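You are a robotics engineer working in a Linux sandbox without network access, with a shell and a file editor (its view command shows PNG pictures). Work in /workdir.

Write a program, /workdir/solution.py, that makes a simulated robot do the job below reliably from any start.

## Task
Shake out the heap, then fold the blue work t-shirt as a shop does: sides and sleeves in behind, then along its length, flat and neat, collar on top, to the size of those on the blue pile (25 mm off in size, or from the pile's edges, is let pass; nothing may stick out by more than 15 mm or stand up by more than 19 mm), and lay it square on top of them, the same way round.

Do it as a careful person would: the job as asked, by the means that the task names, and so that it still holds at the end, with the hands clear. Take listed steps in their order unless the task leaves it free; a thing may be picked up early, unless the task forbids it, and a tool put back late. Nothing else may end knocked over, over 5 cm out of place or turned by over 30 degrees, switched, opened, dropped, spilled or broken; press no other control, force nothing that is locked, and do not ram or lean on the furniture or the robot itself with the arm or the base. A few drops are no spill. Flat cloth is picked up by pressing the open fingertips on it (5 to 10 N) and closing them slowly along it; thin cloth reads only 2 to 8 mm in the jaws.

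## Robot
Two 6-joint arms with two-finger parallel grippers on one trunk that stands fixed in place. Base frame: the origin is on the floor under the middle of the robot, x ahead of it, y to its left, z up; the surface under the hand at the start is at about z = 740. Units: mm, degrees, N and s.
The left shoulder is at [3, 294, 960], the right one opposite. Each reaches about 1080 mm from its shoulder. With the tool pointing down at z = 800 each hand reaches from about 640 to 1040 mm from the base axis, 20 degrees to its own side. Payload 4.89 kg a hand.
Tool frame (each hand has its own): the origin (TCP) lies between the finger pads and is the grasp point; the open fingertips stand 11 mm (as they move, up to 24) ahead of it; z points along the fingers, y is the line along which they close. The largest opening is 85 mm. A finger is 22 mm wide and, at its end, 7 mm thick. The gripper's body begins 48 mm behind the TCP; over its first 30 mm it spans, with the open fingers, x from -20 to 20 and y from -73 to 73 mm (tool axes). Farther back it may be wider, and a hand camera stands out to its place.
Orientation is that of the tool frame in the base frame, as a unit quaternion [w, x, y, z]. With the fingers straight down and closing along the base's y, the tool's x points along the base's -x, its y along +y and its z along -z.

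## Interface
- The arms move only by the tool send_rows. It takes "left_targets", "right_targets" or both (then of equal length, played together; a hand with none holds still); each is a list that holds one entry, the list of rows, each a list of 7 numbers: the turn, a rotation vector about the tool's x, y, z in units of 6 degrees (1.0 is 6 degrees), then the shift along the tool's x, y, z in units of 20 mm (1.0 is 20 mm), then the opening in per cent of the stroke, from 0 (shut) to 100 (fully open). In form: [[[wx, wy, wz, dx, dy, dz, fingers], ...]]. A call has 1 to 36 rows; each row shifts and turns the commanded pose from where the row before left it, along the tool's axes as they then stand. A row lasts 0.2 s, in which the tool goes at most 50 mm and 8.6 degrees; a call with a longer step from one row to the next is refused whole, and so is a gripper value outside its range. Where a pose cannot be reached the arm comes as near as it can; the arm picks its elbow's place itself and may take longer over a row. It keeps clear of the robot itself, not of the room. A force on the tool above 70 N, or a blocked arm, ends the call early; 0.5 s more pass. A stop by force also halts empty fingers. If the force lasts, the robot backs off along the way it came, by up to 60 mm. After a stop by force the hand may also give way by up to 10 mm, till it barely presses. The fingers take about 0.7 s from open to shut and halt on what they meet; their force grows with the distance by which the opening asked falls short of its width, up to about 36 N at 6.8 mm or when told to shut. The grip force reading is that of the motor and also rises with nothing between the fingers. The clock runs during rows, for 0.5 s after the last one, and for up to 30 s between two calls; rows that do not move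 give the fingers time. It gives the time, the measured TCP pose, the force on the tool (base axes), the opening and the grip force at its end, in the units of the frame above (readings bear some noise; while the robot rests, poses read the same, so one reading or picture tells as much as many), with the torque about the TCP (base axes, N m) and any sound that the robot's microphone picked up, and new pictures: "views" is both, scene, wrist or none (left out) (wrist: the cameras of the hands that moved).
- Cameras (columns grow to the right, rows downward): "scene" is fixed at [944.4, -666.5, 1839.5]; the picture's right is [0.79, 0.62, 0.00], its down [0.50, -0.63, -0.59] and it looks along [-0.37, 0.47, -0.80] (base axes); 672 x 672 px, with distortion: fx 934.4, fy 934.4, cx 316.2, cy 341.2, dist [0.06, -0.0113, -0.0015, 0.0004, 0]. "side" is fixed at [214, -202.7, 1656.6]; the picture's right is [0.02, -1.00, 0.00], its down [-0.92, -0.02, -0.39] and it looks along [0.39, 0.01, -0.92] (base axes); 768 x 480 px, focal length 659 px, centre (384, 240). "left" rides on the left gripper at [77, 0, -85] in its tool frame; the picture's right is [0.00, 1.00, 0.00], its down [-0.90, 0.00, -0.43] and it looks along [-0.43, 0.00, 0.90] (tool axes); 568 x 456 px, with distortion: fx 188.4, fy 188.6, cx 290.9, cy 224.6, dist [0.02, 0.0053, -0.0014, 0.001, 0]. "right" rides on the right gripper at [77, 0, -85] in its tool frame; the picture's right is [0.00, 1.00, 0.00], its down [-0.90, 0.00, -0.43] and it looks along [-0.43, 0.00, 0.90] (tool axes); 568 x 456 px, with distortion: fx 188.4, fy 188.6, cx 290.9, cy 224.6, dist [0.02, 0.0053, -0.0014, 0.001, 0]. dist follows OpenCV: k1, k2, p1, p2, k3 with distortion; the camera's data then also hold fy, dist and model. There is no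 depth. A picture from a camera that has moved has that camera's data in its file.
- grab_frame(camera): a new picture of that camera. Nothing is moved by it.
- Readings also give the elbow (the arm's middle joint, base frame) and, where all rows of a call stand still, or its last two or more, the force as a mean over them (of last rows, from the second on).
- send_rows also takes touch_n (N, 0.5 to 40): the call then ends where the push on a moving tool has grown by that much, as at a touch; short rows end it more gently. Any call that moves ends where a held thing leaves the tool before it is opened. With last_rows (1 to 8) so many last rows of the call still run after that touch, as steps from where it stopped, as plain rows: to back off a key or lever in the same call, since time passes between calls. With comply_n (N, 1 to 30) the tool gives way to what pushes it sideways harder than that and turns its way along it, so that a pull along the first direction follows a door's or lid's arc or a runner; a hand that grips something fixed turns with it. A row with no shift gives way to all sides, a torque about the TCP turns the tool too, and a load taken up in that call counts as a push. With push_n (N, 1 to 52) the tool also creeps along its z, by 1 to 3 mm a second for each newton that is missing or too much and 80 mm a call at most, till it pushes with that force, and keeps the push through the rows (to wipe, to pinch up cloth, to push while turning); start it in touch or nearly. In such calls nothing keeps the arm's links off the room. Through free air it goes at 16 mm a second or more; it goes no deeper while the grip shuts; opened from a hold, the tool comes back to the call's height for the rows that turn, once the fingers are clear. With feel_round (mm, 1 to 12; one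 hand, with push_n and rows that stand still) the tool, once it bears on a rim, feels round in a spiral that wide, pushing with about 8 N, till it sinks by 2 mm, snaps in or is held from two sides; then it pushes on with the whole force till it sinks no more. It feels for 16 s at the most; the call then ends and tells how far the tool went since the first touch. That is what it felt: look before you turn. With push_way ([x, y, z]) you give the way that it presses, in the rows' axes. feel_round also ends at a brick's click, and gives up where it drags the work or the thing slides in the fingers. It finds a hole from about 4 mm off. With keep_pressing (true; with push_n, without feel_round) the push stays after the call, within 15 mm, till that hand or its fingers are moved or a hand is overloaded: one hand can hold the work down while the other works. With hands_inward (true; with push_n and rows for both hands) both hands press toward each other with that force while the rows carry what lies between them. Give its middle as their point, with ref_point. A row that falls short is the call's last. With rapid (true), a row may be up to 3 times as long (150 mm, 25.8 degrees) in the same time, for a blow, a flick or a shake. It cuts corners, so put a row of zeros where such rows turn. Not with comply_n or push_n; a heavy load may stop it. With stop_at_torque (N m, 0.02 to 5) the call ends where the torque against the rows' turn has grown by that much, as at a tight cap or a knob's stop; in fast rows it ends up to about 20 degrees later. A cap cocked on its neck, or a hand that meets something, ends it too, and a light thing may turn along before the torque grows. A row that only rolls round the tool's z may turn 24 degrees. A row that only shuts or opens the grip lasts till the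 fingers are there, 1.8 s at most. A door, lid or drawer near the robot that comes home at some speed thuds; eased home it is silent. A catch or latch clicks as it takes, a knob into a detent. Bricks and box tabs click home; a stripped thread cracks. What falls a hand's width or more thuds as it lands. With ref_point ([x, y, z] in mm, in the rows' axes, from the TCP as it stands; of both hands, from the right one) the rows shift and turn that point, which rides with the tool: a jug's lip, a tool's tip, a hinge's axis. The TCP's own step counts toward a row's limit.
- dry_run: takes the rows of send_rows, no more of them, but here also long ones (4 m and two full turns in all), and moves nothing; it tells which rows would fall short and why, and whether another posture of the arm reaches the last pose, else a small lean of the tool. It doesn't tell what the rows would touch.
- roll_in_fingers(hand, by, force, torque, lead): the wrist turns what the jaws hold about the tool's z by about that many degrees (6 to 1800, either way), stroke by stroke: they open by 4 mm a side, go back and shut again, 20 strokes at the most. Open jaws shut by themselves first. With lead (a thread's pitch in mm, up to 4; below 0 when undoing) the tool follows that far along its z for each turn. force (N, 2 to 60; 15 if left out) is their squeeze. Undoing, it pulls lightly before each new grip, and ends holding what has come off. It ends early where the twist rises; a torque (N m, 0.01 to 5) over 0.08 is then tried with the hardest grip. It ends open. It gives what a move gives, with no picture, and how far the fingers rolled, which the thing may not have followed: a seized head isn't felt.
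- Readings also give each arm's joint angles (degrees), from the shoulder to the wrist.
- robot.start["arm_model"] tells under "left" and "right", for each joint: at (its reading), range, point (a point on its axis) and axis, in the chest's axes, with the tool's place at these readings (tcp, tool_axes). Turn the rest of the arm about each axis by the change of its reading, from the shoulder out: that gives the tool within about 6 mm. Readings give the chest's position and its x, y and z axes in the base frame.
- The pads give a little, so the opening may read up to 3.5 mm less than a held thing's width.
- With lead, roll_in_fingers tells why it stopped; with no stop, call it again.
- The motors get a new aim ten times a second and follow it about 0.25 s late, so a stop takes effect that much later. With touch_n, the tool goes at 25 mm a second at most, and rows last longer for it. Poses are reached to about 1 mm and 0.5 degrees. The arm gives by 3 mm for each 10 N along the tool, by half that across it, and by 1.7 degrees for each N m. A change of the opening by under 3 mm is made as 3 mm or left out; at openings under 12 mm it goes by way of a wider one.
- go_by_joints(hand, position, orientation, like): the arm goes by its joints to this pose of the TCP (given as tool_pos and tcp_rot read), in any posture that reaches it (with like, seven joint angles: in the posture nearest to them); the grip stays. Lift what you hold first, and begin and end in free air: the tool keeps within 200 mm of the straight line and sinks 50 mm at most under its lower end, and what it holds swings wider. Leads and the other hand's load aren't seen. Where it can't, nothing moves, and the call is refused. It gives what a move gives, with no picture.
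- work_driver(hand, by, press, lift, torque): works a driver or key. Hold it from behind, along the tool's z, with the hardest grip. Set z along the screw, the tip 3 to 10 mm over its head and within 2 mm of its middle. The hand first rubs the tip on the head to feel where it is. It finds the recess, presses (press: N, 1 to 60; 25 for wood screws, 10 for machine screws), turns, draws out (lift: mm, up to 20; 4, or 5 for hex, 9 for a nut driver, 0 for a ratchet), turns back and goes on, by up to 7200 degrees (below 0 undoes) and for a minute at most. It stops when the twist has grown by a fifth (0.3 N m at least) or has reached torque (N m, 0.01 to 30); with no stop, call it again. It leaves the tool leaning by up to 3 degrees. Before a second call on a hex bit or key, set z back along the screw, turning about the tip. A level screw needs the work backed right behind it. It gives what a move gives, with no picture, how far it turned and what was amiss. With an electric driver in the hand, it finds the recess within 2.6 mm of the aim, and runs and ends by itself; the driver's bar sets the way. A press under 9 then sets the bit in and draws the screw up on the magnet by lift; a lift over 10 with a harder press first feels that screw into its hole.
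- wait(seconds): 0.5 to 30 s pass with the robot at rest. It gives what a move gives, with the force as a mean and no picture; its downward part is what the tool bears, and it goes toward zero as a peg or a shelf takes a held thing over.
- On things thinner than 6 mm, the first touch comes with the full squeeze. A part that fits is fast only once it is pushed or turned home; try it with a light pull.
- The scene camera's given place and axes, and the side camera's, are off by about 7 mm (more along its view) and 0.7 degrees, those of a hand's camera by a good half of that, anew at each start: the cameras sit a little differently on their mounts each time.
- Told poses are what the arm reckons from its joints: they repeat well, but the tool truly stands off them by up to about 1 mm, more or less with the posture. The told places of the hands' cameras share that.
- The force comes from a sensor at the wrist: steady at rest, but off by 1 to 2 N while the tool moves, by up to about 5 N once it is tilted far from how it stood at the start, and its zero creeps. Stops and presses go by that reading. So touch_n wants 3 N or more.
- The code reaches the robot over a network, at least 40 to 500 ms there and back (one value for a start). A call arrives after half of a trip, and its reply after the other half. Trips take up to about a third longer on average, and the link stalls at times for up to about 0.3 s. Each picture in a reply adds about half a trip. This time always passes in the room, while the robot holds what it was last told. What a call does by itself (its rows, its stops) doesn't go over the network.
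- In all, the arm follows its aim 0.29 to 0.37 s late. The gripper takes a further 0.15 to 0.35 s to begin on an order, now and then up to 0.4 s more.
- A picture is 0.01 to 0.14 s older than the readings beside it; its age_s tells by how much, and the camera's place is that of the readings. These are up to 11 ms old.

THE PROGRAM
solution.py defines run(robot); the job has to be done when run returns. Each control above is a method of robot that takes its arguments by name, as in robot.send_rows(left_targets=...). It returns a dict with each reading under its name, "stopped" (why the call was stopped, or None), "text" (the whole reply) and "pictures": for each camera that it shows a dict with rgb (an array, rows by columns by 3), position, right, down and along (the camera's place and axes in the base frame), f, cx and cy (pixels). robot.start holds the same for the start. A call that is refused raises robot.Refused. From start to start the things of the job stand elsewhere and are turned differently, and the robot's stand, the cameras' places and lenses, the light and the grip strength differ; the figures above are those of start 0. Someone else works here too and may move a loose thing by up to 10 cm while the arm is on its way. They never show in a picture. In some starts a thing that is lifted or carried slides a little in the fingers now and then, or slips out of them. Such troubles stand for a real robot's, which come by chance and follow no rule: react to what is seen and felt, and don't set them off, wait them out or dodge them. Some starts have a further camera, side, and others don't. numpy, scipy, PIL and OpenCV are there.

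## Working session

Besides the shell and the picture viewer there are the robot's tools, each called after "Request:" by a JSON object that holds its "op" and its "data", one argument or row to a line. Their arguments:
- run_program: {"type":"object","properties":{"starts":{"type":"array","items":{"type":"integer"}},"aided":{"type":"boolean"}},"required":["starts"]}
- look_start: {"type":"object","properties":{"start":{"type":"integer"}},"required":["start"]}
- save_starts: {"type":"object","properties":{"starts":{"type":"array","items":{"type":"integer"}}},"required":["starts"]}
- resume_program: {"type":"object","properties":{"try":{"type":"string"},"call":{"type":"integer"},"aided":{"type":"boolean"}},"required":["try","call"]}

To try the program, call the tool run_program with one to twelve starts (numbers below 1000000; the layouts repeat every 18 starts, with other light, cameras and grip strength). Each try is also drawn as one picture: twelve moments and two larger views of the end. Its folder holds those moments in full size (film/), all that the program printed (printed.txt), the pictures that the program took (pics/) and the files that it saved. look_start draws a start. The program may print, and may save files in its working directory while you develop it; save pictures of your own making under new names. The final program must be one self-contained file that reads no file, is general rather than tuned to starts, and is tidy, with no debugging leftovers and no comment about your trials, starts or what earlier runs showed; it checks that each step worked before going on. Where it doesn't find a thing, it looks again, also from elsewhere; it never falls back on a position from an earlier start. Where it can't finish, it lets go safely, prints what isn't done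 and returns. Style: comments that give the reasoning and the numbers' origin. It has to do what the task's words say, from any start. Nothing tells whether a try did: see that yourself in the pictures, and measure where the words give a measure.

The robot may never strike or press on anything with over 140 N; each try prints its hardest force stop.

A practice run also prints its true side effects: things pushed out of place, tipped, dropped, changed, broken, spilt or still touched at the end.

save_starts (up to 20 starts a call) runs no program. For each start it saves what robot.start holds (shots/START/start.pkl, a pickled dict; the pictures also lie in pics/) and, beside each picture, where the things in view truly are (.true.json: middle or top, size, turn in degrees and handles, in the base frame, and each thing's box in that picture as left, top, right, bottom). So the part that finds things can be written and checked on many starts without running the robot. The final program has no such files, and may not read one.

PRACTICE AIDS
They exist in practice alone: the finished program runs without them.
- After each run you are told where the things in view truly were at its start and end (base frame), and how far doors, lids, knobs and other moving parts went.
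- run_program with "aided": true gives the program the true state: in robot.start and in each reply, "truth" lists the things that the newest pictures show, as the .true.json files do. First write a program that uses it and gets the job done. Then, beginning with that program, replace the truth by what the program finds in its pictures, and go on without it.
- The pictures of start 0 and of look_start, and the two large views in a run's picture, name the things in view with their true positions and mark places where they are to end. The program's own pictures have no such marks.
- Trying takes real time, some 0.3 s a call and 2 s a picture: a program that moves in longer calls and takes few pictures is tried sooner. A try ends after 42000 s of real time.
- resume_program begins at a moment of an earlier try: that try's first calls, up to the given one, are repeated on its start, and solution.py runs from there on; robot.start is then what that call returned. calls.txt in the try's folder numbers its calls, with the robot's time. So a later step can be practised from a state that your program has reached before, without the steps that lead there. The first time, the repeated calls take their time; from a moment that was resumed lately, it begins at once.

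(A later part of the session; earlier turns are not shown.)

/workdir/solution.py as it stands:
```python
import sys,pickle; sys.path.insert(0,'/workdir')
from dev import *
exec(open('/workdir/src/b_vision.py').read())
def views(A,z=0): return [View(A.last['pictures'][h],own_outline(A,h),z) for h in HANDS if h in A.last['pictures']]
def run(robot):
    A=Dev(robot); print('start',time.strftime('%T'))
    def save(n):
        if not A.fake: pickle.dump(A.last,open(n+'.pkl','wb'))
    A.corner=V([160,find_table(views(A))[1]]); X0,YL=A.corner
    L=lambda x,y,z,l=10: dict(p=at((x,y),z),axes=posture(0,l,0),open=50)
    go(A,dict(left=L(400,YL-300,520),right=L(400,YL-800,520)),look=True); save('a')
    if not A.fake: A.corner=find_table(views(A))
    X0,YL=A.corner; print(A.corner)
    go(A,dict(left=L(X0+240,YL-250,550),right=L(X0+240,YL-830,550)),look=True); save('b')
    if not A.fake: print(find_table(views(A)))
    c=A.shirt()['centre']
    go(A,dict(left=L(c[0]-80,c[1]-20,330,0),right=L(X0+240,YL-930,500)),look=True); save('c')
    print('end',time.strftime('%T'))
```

```bash
cd /workdir && ls && ls src runs && cat src/a_motion.py
```

```text
__pycache__
dev.py
fake.py
geo.py
kin.py
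lib.py
mont.py
pics
runs
shots
solution.py
src
start0
v
vt.py
runs:
002_start4
003_start4
004_start4
005_start2
005_start3
005_start4
006_start3
006_start4
007_start3
007_start4
008_start3
008_start4
009_start3
010_start3
011_start3
012_start3
013_start3
014_start3
015_start3
016_start3
017_start0
017_start1
017_start2
017_start3
017_start4
017_start5
017_start6
017_start7
017_start8
018_start10
018_start11
018_start12
018_start13
018_start14
018_start15
018_start16
018_start17
018_start9

src:
a_motion.py
b_vision.py
import numpy as np
import cv2
from scipy import ndimage, optimize
from scipy.spatial.transform import Rotation

V = np.array
HANDS = ("left", "right")
OTHER = {"left": "right", "right": "left"}
UP = V([0.0, 0.0, 1.0])
TOP = 740.0                      # height of the table, from the robot's description
DEPTH, WIDTH = 820.0, 1142.0     # the table, measured in rectified pictures


class Trouble(Exception):
    """A step did not work; the caller may try again."""


def unit(v):
    v = V(v, float)
    return v / max(np.linalg.norm(v), 1e-9)


def heading(v):
    return float(np.degrees(np.arctan2(v[1], v[0])))


def towards(deg):
    return V([np.cos(np.radians(deg)), np.sin(np.radians(deg))])


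def wrap(deg, period=360.0):
    return (deg + period / 2) % period - period / 2


def at(xy, height):
    """A point so high over the table."""
    return V([xy[0], xy[1], TOP + height])


# ---------------------------------------------------------------- arms and room

def posture(roll=0.0, lean=0.0, azimuth=0.0):
    """Tool axes: pointing down, rolled about the vertical, then leant toward an azimuth."""
    e = np.stack(np.broadcast_arrays(azimuth, -V(lean), V(roll) - azimuth), -1)
    return Rotation.from_euler("ZYZ", e, degrees=True).as_matrix() @ np.diag([-1.0, 1.0, -1.0])


def roll_of(axes):
    q = Rotation.from_matrix(axes @ np.diag([-1.0, 1.0, -1.0])).as_quat()
    return wrap(float(np.degrees(2 * np.arctan2(q[2], q[3]))))


def arm_shape(hand, p, axes):
    """Balls that cover the arm (n x m x 3, radii m) and its margin to the joint limits, for n tool poses.

    Link lengths come from robot.start["arm_model"]; the elbow is up, as at the start.
    """
    s = 1 if hand == "left" else -1
    base = V([60.0, 420.0 * s, 960.0])
    x, y, z = axes[:, :, 0], axes[:, :, 1], axes[:, :, 2]
    p = np.broadcast_to(p, z.shape)
    w3 = p - 242 * z
    d = w3 - base
    r = np.hypot(d[:, 0], d[:, 1])
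    a = np.arctan2(d[:, 1], d[:, 0]) + s * np.arcsin(134 / np.maximum(r, 135))
    out = np.stack([np.cos(a), np.sin(a), 0 * a], 1)
    inward = s * np.stack([np.sin(a), -np.cos(a), 0 * a], 1)
    zr, zi = (z * out).sum(1), (z * inward).sum(1)
    n = np.maximum(np.hypot(zr, z[:, 2]), 1e-6)
    link = (zr[:, None] * UP - z[:, 2:] * out) / n[:, None]
    w2 = w3 - 100 * link
    w1 = w2 - 127 * inward
    er, eu = ((w1 - base) * out).sum(1), w1[:, 2] - base[2]
    reach = np.hypot(er, eu)
    q3 = np.arccos(np.clip((reach ** 2 - 425 ** 2 - 392 ** 2) / (2 * 425 * 392), -1, 1))
    q2 = np.arctan2(er, eu) - np.arctan2(392 * np.sin(q3), 425 + 392 * np.cos(q3))
    q4 = np.degrees(q2 + q3 + np.arctan2(link[:, 2], (link * out).sum(1)))
    q5 = np.degrees(np.arctan2(n, zi))
    q6 = np.degrees(np.arctan2((np.cross(link, x) * z).sum(1), -(link * x).sum(1)))
    elbow = base + 425 * (np.sin(q2)[:, None] * out + np.cos(q2)[:, None] * UP) + 7 * inward
    parts = [(base + 138 * inward, elbow + 131 * inward, 62, 5), (elbow, elbow, 64, 1), (elbow, w1, 46, 7),
             (w1 - 18 * inward, w2, 50, 3), (w2 - 15 * link, w3, 48, 3), (w3 - 15 * z, p - 105 * z, 46, 4),
             (p - 55 * z - 45 * y, p - 55 * z + 45 * y, 27, 3), (p + 77 * x - 90 * z,) * 2 + (26, 1),
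             (p + 8 * z,) * 2 + (16, 1)]
    balls = np.stack([u + (w - u) * t for u, w, _, k in parts for t in np.linspace(0, 1, k)], 1)
    radii = V([float(rad) for _, _, rad, k in parts for _ in range(k)])
    # A degree from a limit counts as 3 mm; the wrist also stays 20 degrees off its straight (singular) pose.
    margin = np.min([2 * (815 - reach), r - 190, 3 * (163 - np.degrees(q3)), 3 * (q5 - 20), 3 * (162 - q5),
                     3 * (170 - abs(q6)), 3 * (q4 + 20), 3 * (250 - q4)], 0)
    return balls, radii, margin


# Keep-out boxes from the table's near left corner (x ahead, y left, z from the floor), triangulated with
# the hand cameras: back wall, right wall, the rack on the left, the wall shelf and its two brackets.
ROOM = V([[[DEPTH, -3000, 0], [3000, 3000, 3000]], [[-3000, -3000, 0], [3000, -WIDTH, 3000]],
          [[360, 8, 0], [900, 900, 1780]], [[588, -1050, 1455], [900, -95, 2300]],
          [[680, -241, 1320], [900, -211, 1460]], [[680, -935, 1320], [900, -905, 1460]]], float)


def room_gap(balls, radii, corner):
    q = balls - V([corner[0], corner[1], 0.0])
    gap = np.min([np.linalg.norm(np.maximum(np.maximum(lo - q, q - hi), 0), axis=2) for lo, hi in ROOM], 0)
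    # All but the fingertips stay off the table; its height is known well, so 20 mm of the margin are waived.
    over = balls[:, :-1, 2] - radii[:-1] - TOP + 20
    return np.minimum((gap - radii).min(1), over.min(1))


def arms_gap(a, b, radii):
    """Least distance between each of the shapes a and the one shape b."""
    d2 = (a * a).sum(2)[:, :, None] + (b * b).sum(1) - 2 * a @ b.T
    return (np.sqrt(np.maximum(d2, 0)) - radii[:, None] - radii).min((1, 2))


def crowding(gap):
    """Cost of a clearance: none from 45 mm on, steep below 15 mm."""
    return (np.maximum(45 - gap, 0) / 15) ** 2 + 3 * np.maximum(15 - gap, 0)


LEANS = V([(0, 0)] + [(t, a) for t in range(12, 97, 12) for a in range(-180, 180, 45 if t < 20 else 20)], float)


def finger_reach(opening):
    """How far the fingertips stand ahead of the TCP: 11 mm open, 24 mm shut, on the arc of their linkage."""
    return float(np.interp(opening, [0, 25, 40, 60, 75, 85], [24, 24, 22.8, 19, 14.5, 11]))


class Arms:
    """Moves both hands along straight legs and leans the tools so that the arms clear the room."""

    def __init__(self, robot):
        self.robot, self.last = robot, robot.start
        self.opening = {h: 0.0 if self.width(h) < 12 else min(self.width(h), 85.0) for h in HANDS}
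        self.corner = None

    def pos(self, hand):
        return V(self.last[hand + "_tool_pos"], float)

    def axes(self, hand):
        return Rotation.from_quat(np.roll(self.last[hand + "_tcp_rot"], -1)).as_matrix()

    def force(self, hand):
        return V(self.last[hand + "_force"], float)

    def width(self, hand):
        return self.last[hand + "_gripper_width"]

    def cost(self, hand, p, axes, other=None):
        balls, radii, margin = arm_shape(hand, p, axes)
        total = crowding(room_gap(balls, radii, self.corner)) + crowding(margin)
        return total if other is None else total + crowding(arms_gap(balls, other, radii))

    def shape(self, hand, p=None, axes=None):
        p, axes = self.pos(hand) if p is None else p, self.axes(hand) if axes is None else axes
        return arm_shape(hand, p, axes[None])[0][0]

    def _knots(self, legs):
        """Cuts the legs into pieces of at most 170 mm, at whose ends the lean can be chosen."""
        now = {h: dict(p=self.pos(h), roll=roll_of(self.axes(h)), axes=self.axes(h), open=self.opening[h])
               for h in HANDS}
        knots = [dict(now)]
        for leg in legs:
            end = {}
            for h in HANDS:
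                way = leg.get(h, {})
                axes = way.get("axes", None if "p" in way or "roll" in way else "keep")
                roll = roll_of(axes) if isinstance(axes, np.ndarray) else way.get("roll", now[h]["roll"])
                end[h] = dict(p=V(way.get("p", now[h]["p"]), float), roll=roll, axes=axes,
                              open=way.get("open", now[h]["open"]))
            n = int(max(np.linalg.norm(end[h]["p"] - now[h]["p"]) for h in HANDS) // 170) + 1
            for i in range(1, n + 1):
                knot = dict(step=leg.get("step", 49.0), rows=leg.get("rows", 1) / n)
                for h in HANDS:
                    a, b = now[h], end[h]
                    free = i < n and not isinstance(b["axes"], str)
                    knot[h] = dict(b, p=a["p"] + (b["p"] - a["p"]) * i / n, axes=None if free else b["axes"],
                                   roll=a["roll"] + (b["roll"] - a["roll"]) * i / n)
                knots.append(knot)
            now = end
        return knots

    def _lean(self, hand, knots, others):
        """The cheapest chain of tool axes over the knots: clear, upright and without quick turns."""
        options, total, back = [knots[0][hand]["axes"][None]], np.zeros(1), []
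        for before, knot, other in zip(knots, knots[1:], others[1:]):
            way = knot[hand]
            if isinstance(way["axes"], str):
                axes, came = options[-1], np.arange(len(total))
            else:
                axes = posture(way["roll"], *LEANS.T) if way["axes"] is None else way["axes"][None]
                trace = options[-1].reshape(-1, 9) @ axes.reshape(-1, 9).T
                turn = np.degrees(np.arccos(np.clip((trace - 1) / 2, -1, 1)))
                room = 14 + np.linalg.norm(way["p"] - before[hand]["p"]) / 8
                paths = total[:, None] + (turn / room) ** 2
                came = paths.argmin(0)
                total = paths.min(0) + 1.5 * (1 + axes[:, 2, 2])
            total = total + self.cost(hand, way["p"], axes, other)
            options.append(axes)
            back.append(came)
        i, chain = int(total.argmin()), []
        for axes, came in zip(options[:0:-1], back[::-1]):
            chain.append(axes[i])
            i = came[i]
        return [options[0][0]] + chain[::-1]

    def plan(self, legs, turn=8.3):
        """Poses and openings of each row, and the least clearance to the room, the limits and the other arm."""
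        knots = self._knots(legs)
        moving = [h for h in HANDS if any(h in leg for leg in legs)]
        chain = {h: [self.axes(h)] * len(knots) for h in HANDS}
        for n, h in enumerate(moving + moving[:len(moving) - 1]):
            o = OTHER[h]
            known = n > 0 or o not in moving
            chain[h] = self._lean(h, knots, [self.shape(o, k[o]["p"], a) if known else None
                                             for k, a in zip(knots, chain[o])])
        track = {h: [] for h in HANDS}
        for i in range(1, len(knots)):
            a, b = knots[i - 1], knots[i]
            spin = {h: Rotation.from_matrix(chain[h][i - 1].T @ chain[h][i]).as_rotvec() for h in HANDS}
            n = int(np.ceil(max([b["rows"]] + [np.linalg.norm(b[h]["p"] - a[h]["p"]) / b["step"] for h in HANDS]
                                + [np.degrees(np.linalg.norm(spin[h])) / turn for h in HANDS])))
            for h in HANDS:
                track[h] += [(a[h]["p"] + (b[h]["p"] - a[h]["p"]) * k / n,
                              chain[h][i - 1] @ Rotation.from_rotvec(spin[h] * k / n).as_matrix(), b[h]["open"])
                             for k in range(1, n + 1)]
        shapes = {h: arm_shape(h, V([t[0] for t in track[h]]), V([t[1] for t in track[h]])) for h in HANDS}
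        radii = shapes["left"][1]
        gaps = dict(room=min(room_gap(shapes[h][0], radii, self.corner).min() for h in moving),
                    limits=min(shapes[h][2].min() for h in moving),
                    arms=min(arms_gap(a[None], b, radii)[0] for a, b in zip(shapes["left"][0], shapes["right"][0])))
        return {h: track[h] for h in moving}, gaps

    def move(self, *legs, look=False, **options):
        """Each leg gives for a hand p, roll or axes, and open (mm); and step (mm a row) or rows."""
        track, gaps = self.plan(legs, 16.0 if options.get("rapid") else 8.3)
        if gaps["room"] < 3:
            raise Trouble("no way that is clear of the furniture")
        count = len(next(iter(track.values())))
        for first in range(0, count, 36):
            call = dict(options)
            for h, poses in track.items():
                p, axes, rows = self.pos(h), self.axes(h), []
                if first:
                    p, axes = track[h][first - 1][:2]
                for q, turned, opening in poses[first:first + 36]:
                    spin = Rotation.from_matrix(axes.T @ turned).as_rotvec(degrees=True)
                    rows.append([float(v) for v in (*spin / 6, *axes.T @ (q - p) / 20, opening / 0.85)])
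                    p, axes, self.opening[h] = q, turned, opening
                call[h + "_targets"] = [rows]
            if look and first + 36 >= count:
                call["views"] = "wrist"
            self.last = self.robot.send_rows(**call)
            if self.last["stopped"]:
                break
        return self.last
```

```bash
cd /workdir && cat src/b_vision.py && cat vt.py && cat dev.py && cat fake.py && cat v/o.py
```

```text
# ---------------------------------------------------------------- seeing the table from above

CELL = 2.0                       # mm a cell of the map; a hand camera resolves about 4 mm from its lookout
ORIGIN = V([80.0, -920.0])
GRID = ORIGIN + CELL * np.stack(np.mgrid[:620, :800], -1)
PILE_TOP = 39.0                  # two folded shirts, by triangulation


def cell(xy):
    """Column and row of a place, as OpenCV counts them."""
    return (V(xy, float) - ORIGIN)[..., ::-1] / CELL


def sample(layer, xy):
    col, row = np.moveaxis(cell(xy), -1, 0)
    return ndimage.map_coordinates(layer, [row, col], order=1, output=float)


def across(direction):
    """The direction a quarter turn to the left."""
    return V([-direction[1], direction[0]])


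def project(camera, points):
    """Pixels and depths of points; those behind the lens or beyond its model land far outside."""
    q = (points - V(camera["position"])) @ V([camera["right"], camera["down"], camera["along"]]).T
    depth = np.maximum(q[..., 2], 1.0)
    x, y = q[..., 0] / depth, q[..., 1] / depth
    r2 = x * x + y * y
    k1, k2, p1, p2, k3 = camera.get("dist", [0.0] * 5)
    gain = 1 + r2 * (k1 + r2 * (k2 + r2 * k3))
    u = camera["cx"] + camera["f"] * (x * gain + 2 * p1 * x * y + p2 * (r2 + 2 * x * x))
    v = camera["cy"] + camera.get("fy", camera["f"]) * (y * gain + 2 * p2 * x * y + p1 * (r2 + 2 * y * y))
    return np.where((r2 > 7)[..., None], -1e4, np.stack([u, v], -1)), depth


def own_outline(arms, hand):
    """Mask of what the robot hides of a hand's picture: that hand's fingers and the other arm."""
    camera = arms.last["pictures"][hand]
    hidden = np.zeros(camera["rgb"].shape[:2], np.uint8)
    half = arms.width(hand) / 2
    tip = finger_reach(2 * half) + 3
    for s in (-1, 1):
        pad = [(x, s * y, z) for x in (-13, 13) for y in (half - 4, half + 14) for z in (tip, tip - 45)]
        link = [(x, s * y, z) for x in (-18, 18) for y, z in ((half - 3, tip - 38), (half + 22, tip - 38), (8, -55), (75, -55))]
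        for part in (pad, link):
            pixels = project(camera, arms.pos(hand) + V(part) @ arms.axes(hand).T)[0]
            cv2.fillConvexPoly(hidden, cv2.convexHull(pixels[pixels[:, 0] > -1e3].astype(np.int32)), 1)
    hidden[int(0.7 * len(hidden)):] = 1
    other = OTHER[hand]
    balls, radii, _ = arm_shape(other, arms.pos(other), arms.axes(other)[None])
    eye = V(camera["position"])
    for ball, radius in zip(balls[0], radii + 22):
        side = unit(np.cross(ball - eye, UP))
        rim = towards(np.arange(0, 360, 30)).T @ V([side, unit(np.cross(ball - eye, side))])
        pixels = project(camera, ball + radius * rim)[0]
        if (pixels[:, 0] > -1e3).any():
            cv2.fillConvexPoly(hidden, cv2.convexHull(pixels[pixels[:, 0] > -1e3].astype(np.int32)), 1)
    return hidden


class View:
    """A hand camera's picture, laid onto a level plane so high over the table."""

    def __init__(self, camera, hidden, height):
        self.camera, self.height = camera, height
        pixels = project(camera, np.dstack([GRID, np.full(GRID.shape[:2], TOP + height)]))[0].astype(np.float32)
        self.rgb = cv2.remap(camera["rgb"].astype(np.float32), pixels, None, cv2.INTER_LINEAR)
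        self.seen = cv2.erode(cv2.remap(1 - hidden, pixels, None, cv2.INTER_NEAREST), np.ones((5, 5))) > 0
        # Most of the view is grey table, which gives the camera's colour cast.
        red, _, blue = np.moveaxis(cv2.GaussianBlur(self.rgb, (0, 0), 0.8) + 3, -1, 0)
        tint = (blue - red) / (blue + red)
        self.tint = tint - np.median(tint[self.seen & (abs(tint) < 0.15)])
        # Tint is about 0.4 on the shirts, 0 on the table and the white print, and -0.3 on the orange print.
        self.blue = np.clip(self.tint / 0.2 - 0.5, 0, 1) * self.seen

    def behind(self, corners, top):
        """The cells that a box on the table covers, from this camera."""
        eye = V(self.camera["position"])
        shadow = [eye[:2] + (corners - eye[:2]) * (eye[2] - TOP - self.height) / (eye[2] - TOP - z) for z in (0, top)]
        return polygon(cv2.convexHull(np.vstack(shadow).astype(np.float32))[:, 0])


def polygon(corners):
    mask = np.zeros(GRID.shape[:2], np.uint8)
    cv2.fillPoly(mask, [np.round(cell(corners) * 16).astype(np.int32)], 1, shift=4)
    return mask > 0


def find_table(views):
    """The near left corner: where the table's rectangle runs along most brightness steps."""
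    rows, cols = int(DEPTH / CELL), int(WIDTH / CELL)
    score = 0
    for view in views:
        grey = np.log(view.rgb.mean(2) + 12)
        plain = ndimage.binary_erosion(view.seen & (view.tint < 0.2), iterations=6)
        # Steps are averaged over 80 mm along an edge, which cancels the stains, and capped, so that length counts.
        ahead, aside = [np.minimum(abs(ndimage.uniform_filter1d(
            plain * ndimage.gaussian_filter(grey, 2.5, order=order), 40, axis)), 0.025)
            for order, axis in (((1, 0), 1), ((0, 1), 0))]
        ahead, aside = np.cumsum(ahead, 1), np.cumsum(aside, 0)
        ahead, aside = ahead[:, cols:] - ahead[:, :-cols], aside[rows:] - aside[:-rows]
        score = score + ahead[rows:] + ahead[:-rows] + aside[:, cols:] + aside[:, :-cols]
    row, col = np.unravel_index(ndimage.gaussian_filter(score, 2).argmax(), score.shape)
    return GRID[row, col + cols]
import sys,pickle,json,glob
sys.path.insert(0,'/workdir')
for f in ('a_motion','b_vision'): exec(open(f'/workdir/src/{f}.py').read())
from mont import mont
import geo
np.set_printoptions(precision=1,suppress=True,linewidth=170)
class R: pass
def arms_of(state):
    r=R(); r.start=state; return Arms(r)
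def show(im):
    im=np.asarray(im)
    if im.ndim==2: im=np.dstack([im*255.]*3)
    return np.ascontiguousarray(np.clip(im,0,255).astype(np.uint8)[::-1,::-1,::-1])
def dot(im,xy,c=(255,255,0),r=3): cv2.circle(im,tuple(int(round(v)) for v in cell(xy)),r,c,-1)
def line(im,pts,c=(255,255,0),closed=True): cv2.polylines(im,[np.round(cell(V(pts))).astype(np.int32)],closed,c,1)
def survey(i,n): return arms_of(pickle.load(open(glob.glob(f'/workdir/runs/01[78]_start{i}/{n}.pkl')[0],'rb')))
def crop(im,lo,hi):
    (c0,r0),(c1,r1)=cell(lo).astype(int),cell(hi).astype(int); return im[max(r0,0):r1,max(c0,0):c1]
import time,sys,os
sys.path.insert(0,'/workdir')
exec(open('/workdir/src/a_motion.py').read())
np.set_printoptions(precision=1,suppress=True,linewidth=170)
TABLES={0:(272,343),1:(378,543),2:(180,552),3:(315,500),4:(272,447),5:(275,352),6:(375,543),7:(270,352),8:(325,545),11:(232,405)}
class Dev(Arms):
    def __init__(s,robot):
        super().__init__(robot); s.truth=robot.start.get('truth'); s.fake=type(robot).__name__=='F'
    def shirt(s): return [o for o in s.truth if o['name']=='blue work t-shirt'][0]
    def note(s,r):
        if r.get('truth') and any(o['name']=='blue work t-shirt' for o in r['truth']):
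            s.truth=r['truth']; t=s.shirt(); print('   truth',np.array(t['own_corners']).astype(int).tolist(),'neck',t['neck'],'open',t['lies_open'],'top',t['top_z'])
    def frame(s,c):
        if s.fake: return
        r=s.robot.grab_frame(camera=c); s.note(r); return r['pictures'][c]
    def plan(s,legs,turn=8.3):
        t=time.process_time(); tr,g=super().plan(legs,turn); s.tr=tr
        print('-- rows',len(next(iter(tr.values()))),{k:round(float(v)) for k,v in g.items()},'cpu',round(time.process_time()-t,2),'maxlean',{h:round(float(np.degrees(np.arccos(min(-x[1][2,2] for x in v))))) for h,v in tr.items()})
        return tr,g
    def move(s,*legs,**kw):
        t=time.time()
        if s.fake:
            tr,g=s.plan(legs,16 if kw.get('rapid') else 8.3)
            for h,v in tr.items():
                s.last[h+'_tool_pos']=v[-1][0]; s.last[h+'_tcp_rot']=np.roll(Rotation.from_matrix(v[-1][1]).as_quat(),1); s.opening[h]=v[-1][2]
            return s.last
        r=super().move(*legs,**kw)
        print('   real',round(time.time()-t,1),'clock',r['clock'],r['stopped'] or '',[l for l in r['text'].split('\n') if ('reach' in l or 'leant' in l or 'sound' in l or 'left the' in l)] or '')
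        for h,v in s.tr.items(): print('  ',h,'is',s.pos(h),'err',s.pos(h)-v[-1][0],'F',r[h+'_force'],'w',r[h+'_gripper_width'],r[h+'_grasp_force'])
        s.note(r); return r
def grip_axes(A,h,g,close,other=None):
    """close: azimuth of the closing line"""
    c=[(wrap(close+(90 if h=='left' else -90)+k*180),l) for k in (0,1) for l in (0,-12,12,-24,24,-36,36)]
    ax=V([posture(r,l,r) for r,l in c])
    cost=A.cost(h,at(g,25),ax,other)+V([(l/15)**2+(r/90)**2 for r,l in c])+np.repeat([0,4],7)
    i=int(cost.argmin()); return ax[i],c[i][1]
def pinch(A,gs,op=38,z0=0,press=0.,pre=(),look=False):
    ax={h:grip_axes(A,h,g,c) for h,(g,c) in gs.items()}
    def way(o,dz):
        out={}
        for h,(g,c) in gs.items():
            R,l=ax[h]; tip=at(g,z0+dz+9*abs(np.sin(np.radians(l))))
            out[h]=dict(p=tip-R[:,2]*finger_reach(o),axes=R,open=o)
        return out
    A.move(*pre,way(op,70),way(op,12),dict(way(op,0.5-press),rows=2),look=look)
    A.move(*[way(o,0.5-press+0.4*k) for k,o in enumerate(np.linspace(op,0,5)[1:])],way(0,2.2-press),look=look)
def arc(A,h,g,to,roll,n=5,k=0.85,end=8):
    g=V(g[:2]); to=V(to[:2]); r=np.linalg.norm(to-g)/2; legs=[]
    for t in np.linspace(0,np.pi,n+1)[1:]:
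        legs.append({h:dict(p=at((g+to)/2-(to-g)/2*np.cos(t),24+end+k*r*np.sin(t)),roll=roll),'step':40})
    return legs

def grip2(A,h,g,out,turns=(0,-22,22,-45,45),other=None,z=0):
    c=[(wrap(out+t+90+k*180),l,t) for t in turns for k in (0,1) for l in (0,-12,12,-24,24,-36,36)]
    ax=V([posture(r,l,r) for r,l,t in c])
    cost=A.cost(h,at(g,25+z),ax,other)+V([1.5*(l/12)**2+(r/120)**2+(t/45)**2 for r,l,t in c])
    i=int(cost.argmin()); print('   grip',h,V(g),'roll,lean,turn',V(c[i]),'cost',round(cost[i],1)); return ax[i],c[i][1]
def pinch2(A,gs,op=44,z0=0,pre=(),look=False,turns=(0,-22,22,-45,45),push=7):
    ax={h:grip2(A,h,g,c,turns) for h,(g,c) in gs.items()}
    def way(o,dz):
        out={}
        for h,(g,c) in gs.items():
            R,l=ax[h]; tip=at(g,z0+dz+9*abs(np.sin(np.radians(l))))
            out[h]=dict(p=tip-R[:,2]*finger_reach(o),axes=R,open=o)
        return out
    A.move(*pre,way(op,70),way(op,14),dict(way(op,4),rows=1),look=look)
    if A.fake: return
    t=time.time()
    rows=[[0,0,0,dx/20,0,0,o/0.85] for o,dx in ((op,0),(op*.75,1),(op*.5,-1),(op*.25,1),(0,-1),(0,0))]
    A.last=r=A.robot.send_rows(push_n=push,**{h+'_targets':[rows] for h in gs},**(dict(views='wrist') if look else {}))
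    for h in gs: A.opening[h]=0.
    print('   close real',round(time.time()-t,1),'clock',r['clock'],r['stopped'],[(h,A.pos(h),r[h+'_force'],r[h+'_gripper_width'],r[h+'_grasp_force']) for h in gs]); A.note(r)
    for k in range(2):
        if max(r[h+'_gripper_width'] for h in gs)<8 or min(r[h+'_grasp_force'] for h in gs)>18: break
        A.last=r=A.robot.send_rows(**{h+'_targets':[[rows[-1]]*3] for h in gs})
        print('   more clock',r['clock'],[(h,r[h+'_force'],r[h+'_gripper_width'],r[h+'_grasp_force']) for h in gs])
    if min(r[h+'_gripper_width'] for h in gs)<0.8: raise Trouble('empty')
def go(A,*legs,**kw):
    r=A.move(*legs,**kw)
    if r.get('stopped'): raise Trouble(r['stopped'])
import sys,pickle,json,importlib
sys.path.insert(0,'/workdir')
class F: fake=1
for i in map(int,sys.argv[1:]):
    f=F(); f.start=pickle.load(open(f'/workdir/shots/{i}/start.pkl','rb')); f.start['truth']=json.load(open(f'/workdir/shots/{i}/pics/000_side.true.json'))['things']
    print('=====',i)
    import solution; solution.run(f)
import sys; sys.path.insert(0,'/workdir')
from geo import *; from mont import mont
out=sys.argv[1]; x0,x1,y0,y1=map(int,sys.argv[2].split(',')); s=float(sys.argv[3]); cols=int(sys.argv[4]); fs=sys.argv[5:]
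ims=[grid(ortho(load(f),float(__import__("os").environ.get("Z",744)),x0,x1,y0,y1,s),x0,x1,y0,y1,s)[...,::-1] for f in fs]
cv2.imwrite(out,mont(ims,cols,ims[0].shape[1],[f[-18:] for f in fs]))
```

View /workdir/v/a.png

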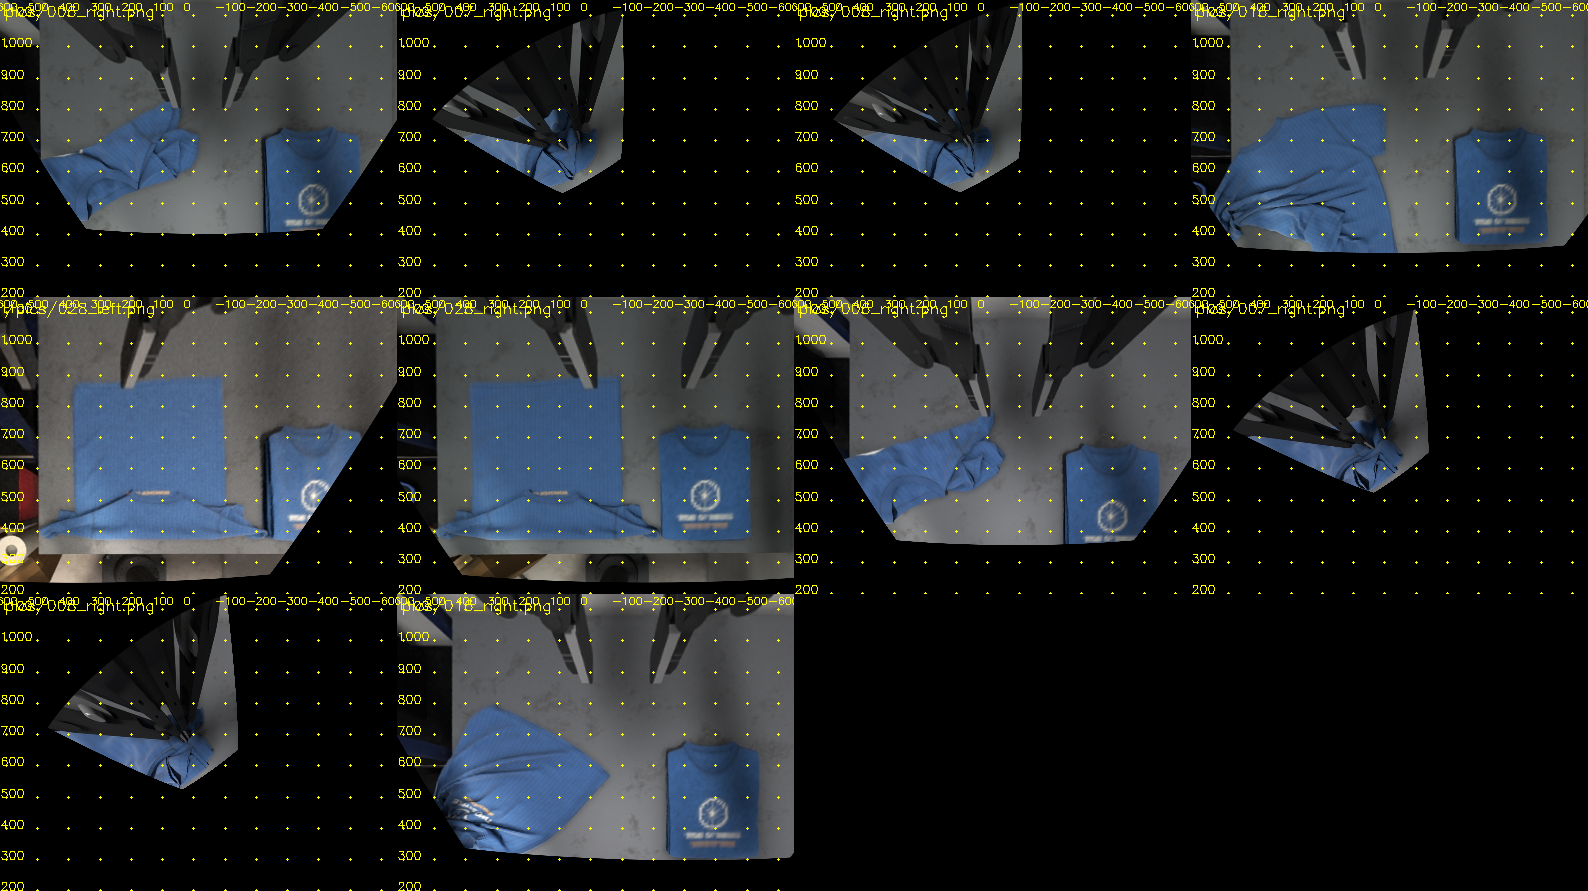

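```bash
cd /workdir && for r in 008_start3 010_start3 015_start3 016_start3; do echo "=========== $r"; cat runs/$r/solution.py; done
```

```text
=========== 008_start3
import sys; sys.path.insert(0,'/workdir')
from dev import *
def run(robot):
    A=Dev(robot); print('start',time.strftime('%T')); fake=A.fake
    t=A.shirt(); c=V(t['centre']); tip=V(t['own_corners'][2])
    A.corner=X0,YL=TABLES[{540:4,557:3,492:2,704:1,522:0,612:7}[int(c[0])]]
    T=lambda x,y,z: V([X0+x,YL-y,740.+z])
    P=lambda *a,**k: dict(p=T(*a),**k)
    d=unit((c-tip)[:2]); g=tip[:2]+d*18
    pinch(A,dict(left=(g,heading(d))),pre=[dict(right=P(330,900,400,open=38))])
    A.move(dict(left=dict(p=at(g,150))),dict(left=P(400,540,790,roll=0)),dict(left={},rows=2),
         dict(left=P(360,480,690)),dict(left=P(150,60,330),right=P(330,520,300,axes=posture())),look=True)
    t=A.shirt(); tip=V(t['own_corners'][0]) if not fake else T(400,500,0); d=unit((A.pos('left')-tip)[:2]); g=tip[:2]+d*18
    pinch(A,dict(right=(g,heading(d))),look=True)
    A.move(dict(right=dict(p=at(g,100))),dict(left=P(330,130,560,roll=0),right=P(330,820,560,roll=0)))
    A.move(dict(left=P(330,100,560),right=P(330,850,560),rows=6),touch_n=3,look=True); A.frame('side')
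    w=A.pos('left')[1]-A.pos('right')[1]-10
    A.move(dict(left=P(560,100,500),right=P(560,100+w,500)),dict(left=P(320,30,280),right=P(320,30+w,280)),dict(left=P(70,0,70),right=P(70,w,70)),
         dict(right=dict(open=50),rows=3),dict(right=P(330,520,450,axes=posture(),open=38)),look=True); A.frame('side')
    t=A.shirt(); tip=V(t['own_corners'][3]) if not fake else T(500,450,0); d=unit((V(t['centre'])-tip)[:2]); g=tip[:2]+d*18
    pinch(A,dict(right=(g,heading(d))),look=True)
    A.move(dict(right=dict(p=at(g,100))),dict(left=P(330,130,640,roll=0),right=P(330,770,640,roll=0)))
    A.move(dict(left=P(330,80,640),right=P(330,820,640),rows=6),touch_n=3,look=True); A.frame('side')
    w=A.pos('left')[1]-A.pos('right')[1]-6
    A.move(dict(left=P(640,60,580),right=P(640,60+w,580)),dict(left=P(360,40,300),right=P(360,40+w,300)),dict(left=P(120,20,70,axes=posture()),right=P(120,20+w,70,axes=posture())),dict(left=P(80,20,30,axes=posture()),right=P(80,20+w,70,axes=posture())),look=True); A.frame('side')
    A.move(dict(left=dict(open=50),right=dict(open=50),rows=3),dict(left=P(250,150,500,axes=posture()),right=P(250,650,500,axes=posture())),look=True); A.frame('side')
    print('end',time.strftime('%T'))
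=========== 010_start3
import sys; sys.path.insert(0,'/workdir')
from dev import *
def run(robot):
    A=Dev(robot); print('start',time.strftime('%T')); fake=A.fake
    A.corner=X0,YL=(322,500)
    T=lambda x,y,z: V([X0+x,YL-y,740.+z])
    P=lambda *a,**k: dict(p=T(*a),**k)
    pinch2(A,dict(left=(V([848,356]),45),right=(V([872,-78]),-45)),op=46,look=True)
    rl,rr=roll_of(A.axes('left')),roll_of(A.axes('right'))
    c=375; w=224
    go(A,dict(left=P(520,150,120),right=P(540,590,120)),dict(left=P(100,c-w,700),right=P(100,c+w,700)),dict(left=P(-40,c-w,700),right=P(-40,c+w,700)),dict(left={},rows=3),look=True); A.frame('side'); A.frame('scene')
    go(A,dict(left=P(60,c-w,640),right=P(60,c+w,640)),dict(left=P(640,c-w,70),right=P(640,c+w,70)),dict(left=P(680,c-w,30),right=P(680,c+w,30)),look=True); A.frame('side'); A.frame('scene')
    legs=[]
    for t in np.linspace(0,np.pi,6)[1:]:
        u=138+(w-138)*np.cos(t)*(1 if t<2 else .85); x=680-20*t/np.pi; z=32+70*np.sin(t)
        legs.append(dict(left=P(x,c-u,z),right=P(x,c+u,z),step=30))
    go(A,*legs)
    go(A,dict(left=dict(open=40),right=dict(open=40),rows=3),dict(left=P(640,c-80,120),right=P(640,c+80,120)),dict(left=P(300,200,550,axes=posture()),right=P(300,650,550,axes=posture())),look=True); A.frame('side'); A.frame('scene')
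    t=A.shirt(); C=V(t['own_corners'])[:,:2]; N=V(t['neck'][:2])
    if fake: C=V([T(690,660,0),T(690,180,0),T(150,25,0),T(150,725,0)])[:,:2]; N=T(20,375,0)[:2]
    a=V([1.,0]); u=V([0,1.])
    uv=lambda p: V([(p-N)@u,(p-N)@a]); print([uv(k) for k in C])
    for h,s in (('right',-1),('left',1)):
        i=2 if uv(C[2])[0]*s>0 else 3
        inward=unit(N+a*200+u*s*200-C[i])
        g=C[i]+inward*22; to=N+u*s*(280-340)+a*140
        pinch2(A,{h:(g,heading(-inward))},op=40)
        r=roll_of(A.axes(h))
        go(A,*arc(A,h,g,to,r),{h:dict(open=40),'rows':3},{h:dict(p=at(to,100))},{h:P(300,420-s*220,550,axes=posture(),open=40)},look=True)
    A.frame('side'); A.frame('scene')
    if not fake: N=V(A.shirt()['neck'][:2])
    pinch2(A,dict(left=(N+u*115+a*35,180),right=(N-u*115+a*35,180)),op=46,z0=6,turns=(0,),look=True)
    pc=V([555.,-354]); 
    def pair(m,z,**k): return dict(left=dict(p=at(m+u*115,z)),right=dict(p=at(m-u*115,z)),**k)
    go(A,pair(N+a*40,60),pair(N+a*560,620,step=40),pair(N+a*500,720,step=30),dict(left={},rows=3),look=True); A.frame('side'); A.frame('scene')
    near=pc-a*186
    go(A,pair(near+a*295,730,step=30),dict(left={},rows=4),pair(near+a*295,40+24+640,step=25),pair(near,40+24+345,step=35),pair(near+a*335,40+24+25,step=35),look=True)
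    go(A,dict(left=dict(open=40),right=dict(open=40),rows=3),pair(near+a*335,170),dict(left=P(300,450,550,axes=posture()),right=P(300,900,550,axes=posture())),look=True); A.frame('side'); A.frame('scene')
    print('end',time.strftime('%T'))
=========== 015_start3
import sys; sys.path.insert(0,'/workdir')
from dev import *
def run(robot):
    A=Dev(robot); print('start',time.strftime('%T')); fake=A.fake
    A.corner=X0,YL=(322,500)
    if fake:
        A.move(dict(left=dict(p=V([800,300,900.])),right=dict(p=V([800,-100,900.]))),dict(left=dict(p=V([998,350,770.])),right=dict(p=V([1001,-99,772.]))))
    a=V([1.,0]); u=V([0,1.])
    def pair(m,z,w,ang=90,roll=None,**k):
        d=towards(ang)*w; r={} if roll is None else dict(roll=roll)
        return dict(left=dict(p=at(m+d,z),**r),right=dict(p=at(m-d,z),**r),**k)
    def both(**k): return dict(left=k,right=k)
    def lookpose(x,yl,yr,z): return dict(left=dict(p=at((x,yl),z),axes=posture()),right=dict(p=at((x,yr),z),axes=posture()))
    go(A,dict(both(open=50),rows=4),pair(V([980,125]),110,225),dict(left=dict(p=at((600,200),200)),right=dict(p=at((950,-90),120))))
    hem=V([1002.,-4]); sh=V([424.,-9])
    pinch2(A,dict(right=(hem,-90),left=(sh,-90)),op=44,z0=-1,turns=(0,))
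    w=np.linalg.norm(hem-sh)/2+6; m=(hem+sh)/2
    rl,rr=roll_of(A.axes('left')),roll_of(A.axes('right')); print(rl,rr,w)
    xn=X0+70; yc=YL-80-w
    def P(m,z,ang,axes=None,**k):
        l=pair(m,z,w,180-ang,**k); l['left']['roll']=rl-ang; l['right']['roll']=rr-ang
        if axes is not None: l['left']['axes']=l['right']['axes']=axes
        return l
    go(A,P(m,60,0,step=20),P(m+u*60-a*30,180,8,step=30),P(V([660,130]),330,30,step=35),P(V([560,yc]),480,60,step=35),P(V([xn+85,yc]),550,90,step=25),dict(left={},rows=4))
    go(A,P(V([xn+85,yc]),24+490,90,step=20),P(V([xn+295,yc]),24+285,90,step=30),P(V([xn+245,yc]),24+270,90,step=25),P(V([xn+20,yc]),24+30,90,step=30),P(V([xn,yc]),24+6,90,step=15))
    go(A,dict(both(open=45),rows=4),P(V([xn-20,yc]),60,90,step=20),P(V([xn-20,yc]),140,90),lookpose(600,300,-50,450),look=True); A.frame('side')
    # length fold
    if fake: near,far,top=392,675,492
    else:
        from geo import ortho
        pic=A.last['pictures']['left']; im=ortho(pic,750,300,800,-200,600,1).astype(float)
        b=(im[...,2]-im[...,0])/(im[...,2]+im[...,0]+1)>0.2
        top=A.shirt()['neck'][1]+8
        col=b[:,int(600-(top-378))]; idx=np.nonzero(col)[0]; far,near=800-idx[0],800-idx[-1]
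    print('strip',near,far,top)
    y=top-378
    pinch2(A,dict(right=(V([far-20,y]),-90),left=(V([near+20,y]),-90)),op=50,z0=2,turns=(0,),look=True)
    w=(far-near)/2-20+2; m=V([(far+near)/2,y])
    rl,rr=roll_of(A.axes('left')),roll_of(A.axes('right')); print(rl,rr,w)
    pc=V([555.,-354]); H=39+24
    go(A,P(m,60,0,step=20),P(m,250,0,step=35),P(m-u*60,470,25,step=35),P(V([720,-250]),490,75,step=35),P(V([770,-354]),H+410,90,step=20),dict(left={},rows=5),look=True); A.frame('side'); A.frame('scene')
    go(A,P(V([700,-354]),H+340,90,step=20),P(V([560,-354]),H+190,90,step=30)); A.frame('scene')
    go(A,P(V([420,-354]),H+45,90,step=30),P(V([378,-354]),H+14,90,step=15)); A.frame('scene')
    go(A,dict(both(open=45),rows=4),P(V([360,-354]),H+50,90,step=15),P(V([350,-354]),H+120,90),lookpose(560,-100,-450,400),look=True); A.frame('side'); A.frame('scene')
    print('end',time.strftime('%T'))
=========== 016_start3
import sys; sys.path.insert(0,'/workdir')
from dev import *
def run(robot):
    A=Dev(robot); print('start',time.strftime('%T')); fake=A.fake
    A.corner=X0,YL=(322,500)
    a=V([1.,0]); u=V([0,1.])
    def pair(m,z,w,ang=90,roll=None,**k):
        d=towards(ang)*w; r={} if roll is None else dict(roll=roll)
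        return dict(left=dict(p=at(m+d,z),**r),right=dict(p=at(m-d,z),**r),**k)
    def both(**k): return dict(left=k,right=k)
    def lookpose(x,yl,yr,z): return dict(left=dict(p=at((x,yl),z),axes=posture()),right=dict(p=at((x,yr),z),axes=posture()))
    if fake: A.move(lookpose(600,300,-50,450))
    near,far,top=385,674,469
    y=top-378; IN=68; LEAN=15
    w=(far-near)/2-IN; m=V([(far+near)/2,y])
    def P(m,z,ang,op=0,lean=LEAN,w=w,**k):
        # z: height of the fingertips; tools lean outward in the plane of the hanging cloth
        d=towards(180-ang); out={}
        for h,s in (('left',1),('right',-1)):
            if lean is None:
                out[h]=dict(p=at(m+s*d*(w+(10 if s>0 else 0)),z+(18 if s>0 else 24)),roll=-ang,open=op); continue
            R=posture(-ang,lean,180-ang+(180 if s>0 else 0))
            out[h]=dict(p=at(m+s*d*w,z)-R[:,2]*finger_reach(op),axes=R,open=op)
        return dict(out,**k)
    go(A,P(m,90,0,50),P(m,22,0,50),P(m,9,0,50))
    if not fake:
        op=50; rows=[[0,0,0,dx/20,0,0,o/0.85] for o,dx in ((op,0),(op*.75,1),(op*.5,-1),(op*.25,1),(0,-1),(0,0))]
        A.last=r=robot.send_rows(push_n=7,left_targets=[rows],right_targets=[rows]); A.opening=dict(left=0.,right=0.)
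        print([(h,A.pos(h),r[h+'_force'],r[h+'_gripper_width'],r[h+'_grasp_force']) for h in HANDS]); A.note(r)
    H=39
    go(A,P(m,40,0,step=20),P(m,230,0,step=40),P(m-u*60,440,25,step=40),P(V([690,-220]),460,70,step=40,lean=None),P(V([750,-354]),H+405,90,step=25,lean=None),dict(left={},rows=3),look=True); A.frame('side'); A.frame('scene')
    go(A,P(V([695,-354]),H+340,90,step=20,lean=None),P(V([560,-354]),H+190,90,step=30,lean=None),P(V([420,-354]),H+45,90,step=30),P(V([378,-354]),H+14,90,step=15)); A.frame('scene')
    go(A,dict(both(open=45),rows=4),P(V([360,-354]),H+50,90,45,step=15),P(V([350,-354]),H+120,90,45),lookpose(480,-50,-400,400),look=True); A.frame('side'); A.frame('scene')
    print('end',time.strftime('%T'))
```

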